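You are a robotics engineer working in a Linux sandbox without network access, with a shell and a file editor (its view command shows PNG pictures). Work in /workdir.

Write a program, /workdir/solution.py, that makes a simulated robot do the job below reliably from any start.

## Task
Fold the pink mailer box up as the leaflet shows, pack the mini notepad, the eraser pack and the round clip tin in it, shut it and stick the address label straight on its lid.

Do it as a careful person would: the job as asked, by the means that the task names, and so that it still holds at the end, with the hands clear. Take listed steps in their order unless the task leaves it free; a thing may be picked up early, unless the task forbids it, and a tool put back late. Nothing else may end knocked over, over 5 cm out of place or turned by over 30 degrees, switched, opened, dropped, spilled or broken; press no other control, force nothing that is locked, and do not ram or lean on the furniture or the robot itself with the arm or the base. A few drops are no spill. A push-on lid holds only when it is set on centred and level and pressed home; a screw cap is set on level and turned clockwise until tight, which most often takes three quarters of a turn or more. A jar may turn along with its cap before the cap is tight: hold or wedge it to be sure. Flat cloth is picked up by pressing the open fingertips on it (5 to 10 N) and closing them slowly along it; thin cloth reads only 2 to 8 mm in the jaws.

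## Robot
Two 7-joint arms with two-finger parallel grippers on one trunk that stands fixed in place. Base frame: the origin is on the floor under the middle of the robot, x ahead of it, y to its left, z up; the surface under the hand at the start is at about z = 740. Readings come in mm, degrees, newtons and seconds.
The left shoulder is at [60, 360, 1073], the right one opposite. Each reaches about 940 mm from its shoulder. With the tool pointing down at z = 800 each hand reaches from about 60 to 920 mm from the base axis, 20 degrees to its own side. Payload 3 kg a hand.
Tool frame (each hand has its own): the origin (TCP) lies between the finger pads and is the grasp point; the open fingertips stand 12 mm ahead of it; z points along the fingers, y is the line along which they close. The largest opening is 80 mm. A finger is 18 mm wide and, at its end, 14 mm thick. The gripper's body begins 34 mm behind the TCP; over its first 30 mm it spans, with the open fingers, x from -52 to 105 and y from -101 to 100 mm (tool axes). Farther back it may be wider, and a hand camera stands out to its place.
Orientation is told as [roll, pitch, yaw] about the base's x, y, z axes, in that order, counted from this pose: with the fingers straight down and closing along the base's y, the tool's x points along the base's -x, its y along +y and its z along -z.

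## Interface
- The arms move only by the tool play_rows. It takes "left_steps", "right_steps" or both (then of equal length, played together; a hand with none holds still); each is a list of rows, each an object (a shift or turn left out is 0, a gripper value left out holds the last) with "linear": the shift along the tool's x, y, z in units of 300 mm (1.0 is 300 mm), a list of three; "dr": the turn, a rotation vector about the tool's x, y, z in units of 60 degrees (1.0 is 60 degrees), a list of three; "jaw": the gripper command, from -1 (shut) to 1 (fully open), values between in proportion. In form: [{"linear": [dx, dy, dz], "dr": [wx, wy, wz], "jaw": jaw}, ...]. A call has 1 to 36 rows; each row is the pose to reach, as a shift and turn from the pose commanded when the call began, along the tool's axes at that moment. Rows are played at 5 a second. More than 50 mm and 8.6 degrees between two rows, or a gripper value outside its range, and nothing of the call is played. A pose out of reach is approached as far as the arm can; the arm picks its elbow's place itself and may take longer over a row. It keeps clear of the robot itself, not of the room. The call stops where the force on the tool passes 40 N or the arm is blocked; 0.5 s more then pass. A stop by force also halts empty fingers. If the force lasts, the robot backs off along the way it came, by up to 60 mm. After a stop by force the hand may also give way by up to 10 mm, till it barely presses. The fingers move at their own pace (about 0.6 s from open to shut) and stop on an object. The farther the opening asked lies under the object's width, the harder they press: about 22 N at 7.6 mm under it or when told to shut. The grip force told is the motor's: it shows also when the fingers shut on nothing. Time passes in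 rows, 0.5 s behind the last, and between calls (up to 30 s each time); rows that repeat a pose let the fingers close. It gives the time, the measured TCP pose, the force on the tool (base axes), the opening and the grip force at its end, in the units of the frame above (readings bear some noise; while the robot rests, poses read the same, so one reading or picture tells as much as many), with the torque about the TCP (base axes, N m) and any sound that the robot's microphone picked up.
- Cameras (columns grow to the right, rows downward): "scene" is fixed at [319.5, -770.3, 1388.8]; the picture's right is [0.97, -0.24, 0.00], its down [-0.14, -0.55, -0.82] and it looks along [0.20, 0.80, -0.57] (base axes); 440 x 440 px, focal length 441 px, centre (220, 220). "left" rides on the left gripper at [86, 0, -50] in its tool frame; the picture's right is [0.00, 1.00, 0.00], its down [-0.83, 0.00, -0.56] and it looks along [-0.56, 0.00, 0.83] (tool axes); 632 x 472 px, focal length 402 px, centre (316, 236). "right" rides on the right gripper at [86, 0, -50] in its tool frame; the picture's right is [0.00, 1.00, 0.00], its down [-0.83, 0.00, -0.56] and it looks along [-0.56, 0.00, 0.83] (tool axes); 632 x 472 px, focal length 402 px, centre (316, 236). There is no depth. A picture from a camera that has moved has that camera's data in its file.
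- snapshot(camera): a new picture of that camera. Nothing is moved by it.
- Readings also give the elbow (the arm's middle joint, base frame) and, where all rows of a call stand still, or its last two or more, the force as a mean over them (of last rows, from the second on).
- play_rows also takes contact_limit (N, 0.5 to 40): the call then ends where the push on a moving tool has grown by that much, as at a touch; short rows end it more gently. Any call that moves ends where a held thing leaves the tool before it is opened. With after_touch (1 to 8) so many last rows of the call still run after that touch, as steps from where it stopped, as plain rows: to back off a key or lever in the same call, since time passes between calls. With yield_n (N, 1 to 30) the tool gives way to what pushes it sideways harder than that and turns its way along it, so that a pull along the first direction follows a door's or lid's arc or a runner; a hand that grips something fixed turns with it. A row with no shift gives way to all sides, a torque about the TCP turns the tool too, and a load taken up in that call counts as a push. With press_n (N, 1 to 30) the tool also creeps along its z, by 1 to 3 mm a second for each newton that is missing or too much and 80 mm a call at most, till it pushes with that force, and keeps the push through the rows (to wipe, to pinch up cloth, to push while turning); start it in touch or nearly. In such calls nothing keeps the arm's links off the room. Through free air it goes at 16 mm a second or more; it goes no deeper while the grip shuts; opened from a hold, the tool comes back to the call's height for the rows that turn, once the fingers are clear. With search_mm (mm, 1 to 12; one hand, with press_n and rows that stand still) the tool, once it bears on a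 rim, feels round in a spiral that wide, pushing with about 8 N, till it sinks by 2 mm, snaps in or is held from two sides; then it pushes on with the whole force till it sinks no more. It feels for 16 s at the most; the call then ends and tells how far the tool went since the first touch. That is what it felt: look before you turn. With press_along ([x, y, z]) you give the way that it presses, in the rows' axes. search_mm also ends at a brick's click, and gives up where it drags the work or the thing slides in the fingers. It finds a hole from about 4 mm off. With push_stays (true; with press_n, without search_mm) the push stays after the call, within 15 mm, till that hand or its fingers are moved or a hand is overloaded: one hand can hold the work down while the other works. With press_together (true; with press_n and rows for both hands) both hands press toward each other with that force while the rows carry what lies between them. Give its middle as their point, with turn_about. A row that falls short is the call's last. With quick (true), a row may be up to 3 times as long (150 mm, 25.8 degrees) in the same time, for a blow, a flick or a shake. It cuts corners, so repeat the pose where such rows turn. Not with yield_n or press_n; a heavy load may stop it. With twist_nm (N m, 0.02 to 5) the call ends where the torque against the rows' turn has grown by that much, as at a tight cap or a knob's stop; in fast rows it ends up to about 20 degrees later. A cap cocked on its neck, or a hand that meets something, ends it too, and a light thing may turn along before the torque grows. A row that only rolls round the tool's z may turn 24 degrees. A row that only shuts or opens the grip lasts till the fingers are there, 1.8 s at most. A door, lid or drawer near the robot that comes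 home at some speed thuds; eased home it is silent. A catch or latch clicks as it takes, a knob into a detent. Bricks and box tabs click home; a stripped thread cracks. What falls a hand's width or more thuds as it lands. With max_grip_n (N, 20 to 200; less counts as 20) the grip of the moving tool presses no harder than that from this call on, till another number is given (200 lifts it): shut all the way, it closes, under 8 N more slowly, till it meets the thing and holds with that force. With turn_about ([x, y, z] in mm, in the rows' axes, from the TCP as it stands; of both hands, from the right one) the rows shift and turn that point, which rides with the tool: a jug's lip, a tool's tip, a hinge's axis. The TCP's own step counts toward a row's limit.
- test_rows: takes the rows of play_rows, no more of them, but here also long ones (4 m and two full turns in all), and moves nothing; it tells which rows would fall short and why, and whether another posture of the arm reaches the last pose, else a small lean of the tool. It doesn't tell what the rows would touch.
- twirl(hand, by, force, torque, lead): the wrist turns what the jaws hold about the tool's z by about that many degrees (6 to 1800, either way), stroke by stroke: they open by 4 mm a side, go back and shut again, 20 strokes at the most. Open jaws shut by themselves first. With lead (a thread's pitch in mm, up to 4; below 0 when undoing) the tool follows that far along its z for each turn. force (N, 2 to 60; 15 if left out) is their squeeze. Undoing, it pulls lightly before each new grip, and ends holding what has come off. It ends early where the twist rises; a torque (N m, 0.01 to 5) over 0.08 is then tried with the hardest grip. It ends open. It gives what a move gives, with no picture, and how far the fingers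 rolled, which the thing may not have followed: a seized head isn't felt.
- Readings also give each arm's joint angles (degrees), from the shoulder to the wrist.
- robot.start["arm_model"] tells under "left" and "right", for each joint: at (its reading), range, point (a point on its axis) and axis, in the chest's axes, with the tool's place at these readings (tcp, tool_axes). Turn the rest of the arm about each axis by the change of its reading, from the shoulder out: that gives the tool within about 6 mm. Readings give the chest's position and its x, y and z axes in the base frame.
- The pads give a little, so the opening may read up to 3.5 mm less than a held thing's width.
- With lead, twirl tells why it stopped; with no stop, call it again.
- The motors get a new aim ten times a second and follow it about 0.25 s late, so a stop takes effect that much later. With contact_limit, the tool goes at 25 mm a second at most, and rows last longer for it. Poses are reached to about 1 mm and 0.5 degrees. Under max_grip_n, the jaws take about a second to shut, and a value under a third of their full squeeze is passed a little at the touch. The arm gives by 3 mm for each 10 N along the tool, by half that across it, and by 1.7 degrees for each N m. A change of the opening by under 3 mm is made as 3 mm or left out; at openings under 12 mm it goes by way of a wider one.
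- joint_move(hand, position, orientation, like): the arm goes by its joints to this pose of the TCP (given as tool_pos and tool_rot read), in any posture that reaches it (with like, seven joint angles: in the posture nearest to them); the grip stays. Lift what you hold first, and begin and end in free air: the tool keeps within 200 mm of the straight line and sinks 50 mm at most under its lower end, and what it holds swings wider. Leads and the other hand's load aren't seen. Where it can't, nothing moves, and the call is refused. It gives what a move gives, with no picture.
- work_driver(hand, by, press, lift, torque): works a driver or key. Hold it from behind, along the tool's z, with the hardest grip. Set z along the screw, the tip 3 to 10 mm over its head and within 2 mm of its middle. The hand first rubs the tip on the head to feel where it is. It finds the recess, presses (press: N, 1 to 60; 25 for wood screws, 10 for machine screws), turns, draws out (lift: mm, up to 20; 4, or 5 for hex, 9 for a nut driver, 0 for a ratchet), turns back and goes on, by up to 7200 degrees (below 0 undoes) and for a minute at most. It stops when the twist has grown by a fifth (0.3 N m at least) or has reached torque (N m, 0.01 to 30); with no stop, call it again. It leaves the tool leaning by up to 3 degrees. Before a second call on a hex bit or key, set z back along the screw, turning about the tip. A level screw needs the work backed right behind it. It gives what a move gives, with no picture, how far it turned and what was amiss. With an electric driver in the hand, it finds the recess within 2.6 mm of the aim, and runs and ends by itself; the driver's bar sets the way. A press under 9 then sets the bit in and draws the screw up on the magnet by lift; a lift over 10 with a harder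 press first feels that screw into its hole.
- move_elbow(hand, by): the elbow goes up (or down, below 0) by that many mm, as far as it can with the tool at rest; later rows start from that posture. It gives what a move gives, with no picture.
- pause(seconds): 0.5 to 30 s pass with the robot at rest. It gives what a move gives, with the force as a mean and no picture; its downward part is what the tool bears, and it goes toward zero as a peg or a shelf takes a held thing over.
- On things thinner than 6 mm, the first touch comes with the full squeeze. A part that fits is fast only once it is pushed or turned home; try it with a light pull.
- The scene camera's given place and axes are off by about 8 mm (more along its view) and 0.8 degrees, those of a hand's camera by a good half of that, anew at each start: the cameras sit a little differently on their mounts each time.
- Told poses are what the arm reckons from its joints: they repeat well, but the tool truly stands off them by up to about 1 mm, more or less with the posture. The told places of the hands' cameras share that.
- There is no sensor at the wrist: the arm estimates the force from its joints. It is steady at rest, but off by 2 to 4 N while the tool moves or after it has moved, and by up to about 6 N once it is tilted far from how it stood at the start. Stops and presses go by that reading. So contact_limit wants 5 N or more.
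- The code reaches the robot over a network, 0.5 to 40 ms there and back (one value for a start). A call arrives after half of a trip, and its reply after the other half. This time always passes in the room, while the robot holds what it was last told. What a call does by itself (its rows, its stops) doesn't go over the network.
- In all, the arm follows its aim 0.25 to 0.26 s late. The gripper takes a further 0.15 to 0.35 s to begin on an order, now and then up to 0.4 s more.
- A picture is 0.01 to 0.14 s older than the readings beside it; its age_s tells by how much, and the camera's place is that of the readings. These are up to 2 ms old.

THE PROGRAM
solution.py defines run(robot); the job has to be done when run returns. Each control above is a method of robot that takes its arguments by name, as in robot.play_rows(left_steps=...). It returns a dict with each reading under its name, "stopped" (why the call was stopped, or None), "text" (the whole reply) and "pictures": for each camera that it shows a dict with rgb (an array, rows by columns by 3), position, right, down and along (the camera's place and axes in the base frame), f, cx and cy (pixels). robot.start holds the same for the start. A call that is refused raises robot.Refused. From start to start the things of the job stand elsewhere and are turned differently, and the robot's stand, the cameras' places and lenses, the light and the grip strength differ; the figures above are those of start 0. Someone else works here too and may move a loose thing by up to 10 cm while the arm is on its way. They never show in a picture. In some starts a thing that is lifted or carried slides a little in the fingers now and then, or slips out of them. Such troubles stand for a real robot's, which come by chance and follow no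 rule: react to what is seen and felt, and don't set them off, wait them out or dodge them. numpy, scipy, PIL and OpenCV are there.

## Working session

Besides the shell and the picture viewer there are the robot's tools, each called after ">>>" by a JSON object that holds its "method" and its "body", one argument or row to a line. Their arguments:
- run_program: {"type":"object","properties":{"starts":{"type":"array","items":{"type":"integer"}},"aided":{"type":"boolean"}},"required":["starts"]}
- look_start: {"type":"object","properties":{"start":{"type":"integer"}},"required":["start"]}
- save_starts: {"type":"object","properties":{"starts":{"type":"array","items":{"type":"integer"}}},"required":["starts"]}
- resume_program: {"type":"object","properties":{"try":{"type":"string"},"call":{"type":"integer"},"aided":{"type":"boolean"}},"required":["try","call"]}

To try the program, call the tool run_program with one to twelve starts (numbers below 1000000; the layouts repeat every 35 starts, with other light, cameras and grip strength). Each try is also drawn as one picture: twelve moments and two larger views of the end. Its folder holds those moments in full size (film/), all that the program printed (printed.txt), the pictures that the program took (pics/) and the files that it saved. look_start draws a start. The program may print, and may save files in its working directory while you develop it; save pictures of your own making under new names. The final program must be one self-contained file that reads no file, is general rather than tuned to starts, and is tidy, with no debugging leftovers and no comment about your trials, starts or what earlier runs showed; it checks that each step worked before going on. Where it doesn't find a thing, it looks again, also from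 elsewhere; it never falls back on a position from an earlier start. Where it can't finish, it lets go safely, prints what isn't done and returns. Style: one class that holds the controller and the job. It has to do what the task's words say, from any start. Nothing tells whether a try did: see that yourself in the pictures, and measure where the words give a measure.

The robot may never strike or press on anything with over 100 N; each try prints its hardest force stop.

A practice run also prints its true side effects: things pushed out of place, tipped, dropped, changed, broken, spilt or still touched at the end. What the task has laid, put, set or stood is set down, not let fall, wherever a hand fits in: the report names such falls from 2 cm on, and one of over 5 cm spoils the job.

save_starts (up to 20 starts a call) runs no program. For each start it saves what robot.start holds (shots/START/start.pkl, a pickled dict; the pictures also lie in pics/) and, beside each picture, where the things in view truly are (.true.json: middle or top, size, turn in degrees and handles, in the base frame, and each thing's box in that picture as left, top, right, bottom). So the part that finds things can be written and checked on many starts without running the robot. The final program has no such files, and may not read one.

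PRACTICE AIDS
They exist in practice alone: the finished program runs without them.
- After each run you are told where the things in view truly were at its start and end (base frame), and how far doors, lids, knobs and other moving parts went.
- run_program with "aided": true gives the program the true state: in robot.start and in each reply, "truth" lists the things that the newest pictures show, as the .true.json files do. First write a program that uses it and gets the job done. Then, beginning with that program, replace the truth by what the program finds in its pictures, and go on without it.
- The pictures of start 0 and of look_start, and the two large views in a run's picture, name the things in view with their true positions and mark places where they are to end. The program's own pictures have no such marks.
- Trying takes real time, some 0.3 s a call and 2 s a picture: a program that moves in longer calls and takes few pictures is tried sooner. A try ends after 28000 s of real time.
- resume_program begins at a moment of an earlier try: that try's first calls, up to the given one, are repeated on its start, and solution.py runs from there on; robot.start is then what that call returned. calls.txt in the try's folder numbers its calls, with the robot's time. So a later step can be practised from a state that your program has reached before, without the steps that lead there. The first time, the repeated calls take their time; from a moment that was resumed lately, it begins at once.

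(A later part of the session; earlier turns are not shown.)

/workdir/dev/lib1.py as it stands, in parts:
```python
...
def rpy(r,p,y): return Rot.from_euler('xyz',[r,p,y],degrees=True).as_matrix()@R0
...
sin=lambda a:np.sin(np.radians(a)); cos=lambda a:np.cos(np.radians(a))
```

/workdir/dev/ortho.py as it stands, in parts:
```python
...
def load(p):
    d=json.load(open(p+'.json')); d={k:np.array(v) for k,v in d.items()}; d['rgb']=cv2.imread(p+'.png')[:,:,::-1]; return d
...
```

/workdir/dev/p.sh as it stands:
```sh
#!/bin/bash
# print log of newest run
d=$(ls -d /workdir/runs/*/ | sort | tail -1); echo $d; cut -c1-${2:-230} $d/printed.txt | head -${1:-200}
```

```bash
cd /workdir; dev/p.sh 5 300
```

```text
/workdir/runs/011_start0/
6.8 in r [  -0.3 -244.7    1.3   89.8    0.     0. ] F[-0.8 -4.1  0.4] T[-21 -16  18] w0.0 g17.4 l [  0.5  39.8   5.2 -90.   -0.   15.1] F[-4.5  1.  15.4] T[-2 13  9] w80.1 g0.0 box[461.0, -8.0, 741.0],-100.0,0
8.8 up r [  -0.4 -223.8   53.    89.9   -0.3  -25.8] F[-1.9  2.4  0.1] T[-12   2  16] w0.0 g17.4 l [  0.6  40.2   5.3 -90.   -0.   15. ] F[-3.5  2.5 14.7] T[-2 26  2] w80.1 g0.1 riw=1 box[461.0, -7.0, 741.0],-101.0,0
10.1 up r [  -0.  -211.6   63.7   90.    -0.   -39.9] F[ 0.8  1.1 -0.7] T[11 25 33] w0.0 g17.6 l [  0.7  40.2   5.3 -90.   -0.   15. ] F[-3.5  1.9 14.7] T[-3 23  2] w80.1 g0.0 riw=1 box[461.0, -7.0, 741.0],-101.0,0
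11.3 up r [  -0.2 -200.5   56.5   89.9   -0.1  -50.1] F[-0.1  0.2 -1.3] T[27 13 45] w0.0 g17.3 l [  0.7  40.1   5.3 -90.   -0.   15. ] F[-3.5  2.9 14.7] T[-2 20  7] w80.1 g0.0 riw=1 box[461.0, -7.0, 741.0],-101.0,0
12.4 up r [  -0.1 -185.1   57.    89.8   -0.2  -50.1] F[-0.4  0.9 -1.4] T[24  6 40] w0.0 g17.3 l [  0.7  40.1   5.3 -90.   -0.   15. ] F[-3.8  2.4 15.1] T[-2 22  4] w80.1 g0.1 riw=1 box[461.0, -7.0, 741.0],-101.0,0
```

```bash
cd /workdir; cat > dev/arm.py <<'E'
import numpy as np, pickle
from scipy.spatial.transform import Rotation as Rot
AM=pickle.load(open('/workdir/shots/0/start.pkl','rb'))['arm_model']
CH=np.array([0,0,1073.])
def rodr(a,t):
    K=np.array([[0,-a[2],a[1]],[a[2],0,-a[0]],[-a[1],a[0],0]]); return np.eye(3)+np.sin(t)*K+(1-np.cos(t))*K@K
def fk(h,q):
    m=AM[h]; R=np.eye(3); t=np.zeros(3); P=[];A=[]
    for i in range(7):
        p=np.array(m['point'][i]); a=np.array(m['axis'][i]); a/=np.linalg.norm(a)
        P.append(R@p+t+CH); A.append(R@a)
        Q=rodr(a,np.radians(q[i]-m['at'][i])); t=t+R@(p-Q@p); R=R@Q
    return R@m['tcp']+t+CH, R@np.array(m['tool_axes']).T, np.array(P), np.array(A)
def jac(p,P,A): return np.vstack([np.cross(A,p-P).T/300,A.T])
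def ik(h,p,R,q,rest=None,it=30,gain=.0):
    q=np.array(q,float); lo,hi=np.array(AM[h]['range']).T
    for k in range(it):
        p0,Ra,P,A=fk(h,q); e=np.r_[(p-p0)/300,Rot.from_matrix(R@Ra.T).as_rotvec()]
        J=jac(p0,P,A); Ji=J.T@np.linalg.inv(J@J.T+1e-4*np.eye(6)); d=Ji@e
        if rest is not None: d+=gain*(np.eye(7)-Ji@J)@np.radians(rest-q)
        d*=min(1,.3/max(abs(d).max(),1e-9)); q=np.clip(q+np.degrees(d),lo,hi)
        if abs(d).max()<1e-4: break
    return q,np.linalg.norm(e[:3])*300,np.degrees(np.linalg.norm(e[3:]))
E
cat > dev/t1.py <<'E'
import sys; sys.path.insert(0,'dev')
from arm import *; from lib1 import *
for run in ('009_start26','011_start0'):
    L=pickle.load(open(f'runs/{run}/log.pkl','rb'))
    for h in('left','right'):
        q=np.array(pickle.load(open('shots/%s/start.pkl'%run.split('start')[1],'rb'))[h+'_joint angles']); print(h,q)
        pp=None
        for r in L:
            p=np.array(r[h+'_tool_pos']); R=rpy(*r[h+'_tool_rot'])
            if pp is not None and np.linalg.norm(p-pp)<25: continue
            pp=p; qt=np.array(r[h+'_joint angles'])
            q,_,_=ik(h,p,R,q); print('  ',p,qt,'ik',q-qt,'fk err',np.linalg.norm(fk(h,qt)[0]-p).round(1))
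E
python3 dev/t1.py
```

```text
left [  6.4  -3.8   4.6 138.2   0.4  45.5  10.8]
   [542.7 -15.5 766.4] [ 13.2  40.8  22.9 118.3  12.1  14.2 -74.7] ik [-3.   0.8  2.5  0.2 -6.2 -0.3  4.4] fk err 0.9
right [ 15.   11.7   4.1 103.4  -0.9  65.   19.3]
   [ 527.8 -273.5  767.1] [  6.6  25.3   3.  139.8  -4.6  15.1 -73.1] ik [-3.8  0.1  3.  -0.1 -4.7  0.2  3.4] fk err 0.7
   [ 529.5 -248.4  786.9] [  8.8  22.6   3.8 139.4  -4.6  18.  -70.3] ik [-3.8  0.1  3.1 -0.  -4.1  0.2  3. ] fk err 0.4
   [ 531.5 -218.3  797.4] [ 11.5  21.9   4.5 137.9  -4.7  20.3 -66.9] ik [-3.8  0.1  3.3 -0.1 -3.6  0.3  2.6] fk err 0.4
   [ 529.5 -253.   797. ] [  7.6  20.9   4.4 140.   -4.6  19.2 -70.9] ik [-3.5  0.   3.1 -0.  -3.3  0.1  2.4] fk err 1.0
   [ 528.9 -263.3  871.9] [  5.2   8.9   6.3 141.7  -1.9  29.4 -74. ] ik [-5.1  0.1  4.9  0.1 -1.5 -0.   1.1] fk err 0.8
   [817.2 -81.9 872.4] [ 20.8  70.8  -2.   34.2   2.1  74.7 -14.8] ik [-1.7 -0.1  4.9  0.3 -4.8 -0.1  1.1] fk err 0.8
   [800.9 -94.  857.8] [ 20.8  61.1  -2.   54.2   2.1  64.4 -15.6] ik [-2.7 -0.3  5.   0.5 -4.9 -0.2  1.9] fk err 1.0
   [792.9 -99.4 886.4] [ 20.7  55.6  -2.   59.9   2.   64.2 -15.8] ik [-3.  -0.2  5.1  0.4 -4.8 -0.1  2. ] fk err 0.9
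left [  2.5  -1.9   0.5 120.9   0.   61.    2.9]
   [468.6  33.6 766.5] [ 17.   31.2  20.  133.8  19.8  11.  -85.6] ik [-0.3 -0.   0.3  0.1 -0.7 -0.2  0.5] fk err 0.6
right [ 14.    5.4   5.6 121.5  -0.7  53.1  20. ]
   [ 416.2 -259.   767.3] [ 15.2  17.1   0.5 158.7   0.    4.1 -64.5] ik [-4.4 -0.   2.2 -0.  -9.1  0.   6.7] fk err 0.5
   [ 420.8 -233.5  803.8] [-57.4  29.3  61.8 163.    4.8  -3.  -84.9] ik [-0.3  0.2 -1.1  0.1 -6.   0.1  4.6] fk err 0.6
   [ 427.1 -199.3  804.7] [-71.7  58.3  61.2 161.1  -4.8  -5.4 -96.9] ik [-0.   0.  -1.2 -0.1 -5.1 -0.   3.9] fk err 0.7
   [ 433.9 -160.2  791.9] [-61.6  61.4  58.7 157.8  -3.6 -11.3 -95.1] ik [ 0.3 -0.3 -1.1 -0.  -4.4 -0.1  3.7] fk err 0.6
   [ 426.  -204.7  791.9] [-71.2  59.6  58.3 160.2  -7.6  -5.6 -96.9] ik [ 0.   0.  -0.8 -0.  -3.4 -0.1  2.6] fk err 0.6
   [ 441.5 -116.2  792.3] [-52.1  62.5  58.3 154.5  -3.5 -15.8 -90. ] ik [ 0.1 -0.3 -0.6 -0.  -2.2  0.1  1.8] fk err 0.4
   [ 429.9 -180.2  792.5] [-65.8  60.4  57.8 159.1  -8.7  -9.  -93.1] ik [ 0.  -0.1 -0.4 -0.  -1.5 -0.   1.1] fk err 0.3
   [444.9 -96.6 792.4] [-47.9  62.7  57.8 152.7  -4.5 -17.3 -86.9] ik [-0.  -0.1 -0.2  0.  -0.5 -0.   0.4] fk err 0.6
   [ 433.4 -160.3  791.7] [-61.3  61.   57.1 157.7  -9.9 -11.4 -89.9] ik [ 0.   0.   0.1  0.1  0.3 -0.1 -0.3] fk err 0.8
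   [448.  -81.6 792.2] [-44.6  62.7  57.2 151.2  -5.6 -18.4 -84.1] ik [-0.2  0.2  0.3  0.   1.1  0.1 -1.1] fk err 0.6
   [ 436.4 -145.1  792.3] [-57.8  61.2  56.6 156.7 -11.2 -13.1 -87. ] ik [-0.2  0.1  0.6  0.   2.1  0.1 -1.7] fk err 0.9
```

```bash
cd /workdir; ls; cat dev/lib1.py; ls runs dev
```

```text
dev
pics
runs
shots
solution.py
start0
view
import numpy as np, cv2, json, time, pickle
from scipy.spatial.transform import Rotation as Rot
np.set_printoptions(precision=1,suppress=True,linewidth=200)
R0=np.diag([-1.,1,-1]); TABLE=740.
def rz(a): return Rot.from_euler('z',a,degrees=True).as_matrix()
def rpy(r,p,y): return Rot.from_euler('xyz',[r,p,y],degrees=True).as_matrix()@R0
def mat(q):
    R=Rot.from_rotvec([-q[5],q[4],0],degrees=True).as_matrix()@rz(q[3])@R0
    return np.array(q[:3])-12*R[:,2],R
def vec(p,R,near):
    up=-R[:,2]; a=np.degrees(np.arccos(np.clip(up[2],-1,1))); d=up[:2]/max(np.linalg.norm(up[:2]),1e-9)*a
    M=Rot.from_rotvec([-d[1],d[0],0],degrees=True).as_matrix().T@R@R0
    y=np.degrees(np.arctan2(M[1,0],M[0,0])); y=near+(y-near+180)%360-180
    return np.r_[p+12*R[:,2],y,d]
class B:
    def __init__(s,robot):
        s.r=robot; s.last=robot.start; s.cmd={}
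        for h in('left','right'):
            s.cmd[h]=s.meas(h)
        s.box=np.zeros(3); s.t0=time.time()
    def meas(s,h):
        j=s.last[h+'_joint angles']; p=np.array(s.last[h+'_tool_pos'],float)
        az=np.degrees(np.arctan2(p[1]-(360 if h=='left' else -360),p[0]-60))
        return vec(p,rpy(*s.last[h+'_tool_rot']),s.cmd[h][3] if h in s.cmd else az-j[6])
    def sync(s,h): s.cmd[h]=s.meas(h)
    def W(s,x,y,z,yaw=0,lx=0,ly=0):
        R=rz(s.box[2]); return np.r_[R@[x,y,z]+[s.box[0],s.box[1],TABLE],yaw+s.box[2],(R@[lx,ly,0])[:2]]
    def L(s,q):
        R=rz(-s.box[2]); return np.r_[R@(q[:3]-[s.box[0],s.box[1],TABLE]),q[3]-s.box[2],(R@[q[4],q[5],0])[:2]]
    def F(s,h): return rz(-s.box[2])@s.last[h+'_wrist_force']
    def go(s,h,*qs,jaw=None,step=40,ang=7,hold=0,**kw):
        return s.go2({h:qs},jaw={h:jaw},step=step,ang=ang,hold=hold,**kw)
    def go2(s,paths,jaw={},step=40,ang=7,hold=0,**kw):
        s.log=getattr(s,'log',[])
        P={}
        for h,qs in paths.items():
            P[h]=[]; a=s.cmd[h]
            for q in qs:
                q=np.array(q,float)
                if len(q)==6: q=np.r_[q,np.nan if jaw.get(h) is None else jaw[h]]
                a=np.r_[a[:6],q[6]]; da=abs(q[3]-a[3])+np.linalg.norm(q[4:6]-a[4:6])
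                n=max(1,int(np.ceil(max((np.linalg.norm(q[:3]-a[:3])+da*.21)/step,da/ang))))
                P[h]+=[a+(q-a)*k/n for k in range(1,n+1)]; a=q
        n=max(len(v) for v in P.values())+hold
        for h in P: P[h]+=[P[h][-1]]*(n-len(P[h]))
        for i in range(0,n,36):
            args={}
            for h in P:
                p0,Ra=mat(s.cmd[h]); rows=[]
                for q in P[h][i:i+36]:
                    p,R=mat(q)
                    row=dict(linear=(Ra.T@(p-p0)/300).tolist(),dr=(Rot.from_matrix(Ra.T@R).as_rotvec(degrees=True)/60).tolist())
                    if q[6]==q[6]: row['jaw']=q[6]/40-1
                    rows.append(row)
                args[h+'_steps']=rows
            s.last=s.r.play_rows(**args,**kw)
            for h in P: s.cmd[h]=P[h][i:i+36][-1][:6]
            s.log.append({k:v for k,v in s.last.items() if k!='pictures'}); pickle.dump(s.log,open('log.pkl','wb'))
            for l in s.last['text'].split('\n'):
                if not l.startswith(('t:','left_','right_','chest','stops so','left joints','right joints')): print('   |',l[:250])
            if s.last['stopped']:
                for h in P: s.sync(h)
                break
        return s.last
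    def show(s,tag,*hs):
        print('%.1f'%s.last['t'],tag,*[f"{h[0]} {s.L(s.meas(h))} F{s.F(h)} T{np.round(100*rz(-s.box[2])@s.last[h+'_wrist_torque']).astype(int)} w{s.last[h+'_width']} g{s.last[h+'_grasp_force']}" for h in hs],s.angles())
    def snap(s,c='scene'):
        r=s.r.snapshot(camera=c); s.last=dict(s.last); s.last['truth']=r.get('truth'); return r
    def truth(s): return {t['name']:t for t in (s.last.get('truth') or [])}
    def angles(s):
        T=s.truth(); o=[]
        for n,t in sorted(T.items()):
            if 'now' in t and abs(t['now'])>0.5: o.append(''.join(w[0] for w in n.split()[3:])+('d' if n.endswith('lid') else '')+'=%.0f'%t['now'])
        if 'pink mailer box' in T:
            t=T['pink mailer box']; o.append(f"box{t['centre']},{t['yaw']},{t['tilt']}")
        return ' '.join(o)
    def truebox(s):
        T=s.truth(); t=T['pink mailer box']; s.box=np.array([t['centre'][0],t['centre'][1],(t['yaw']+90+180)%360-180])
sin=lambda a:np.sin(np.radians(a)); cos=lambda a:np.cos(np.radians(a))
dev:
arm.py
geo.py
lib0.py
lib1.py
maps.py
mont.py
ortho.py
p.sh
sheet.py
t1.py
tr.py

runs:
003_start0
004_start0
005_start26
006_start26
007_start26
008_start26
009_start26
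010_start0
011_start0
```

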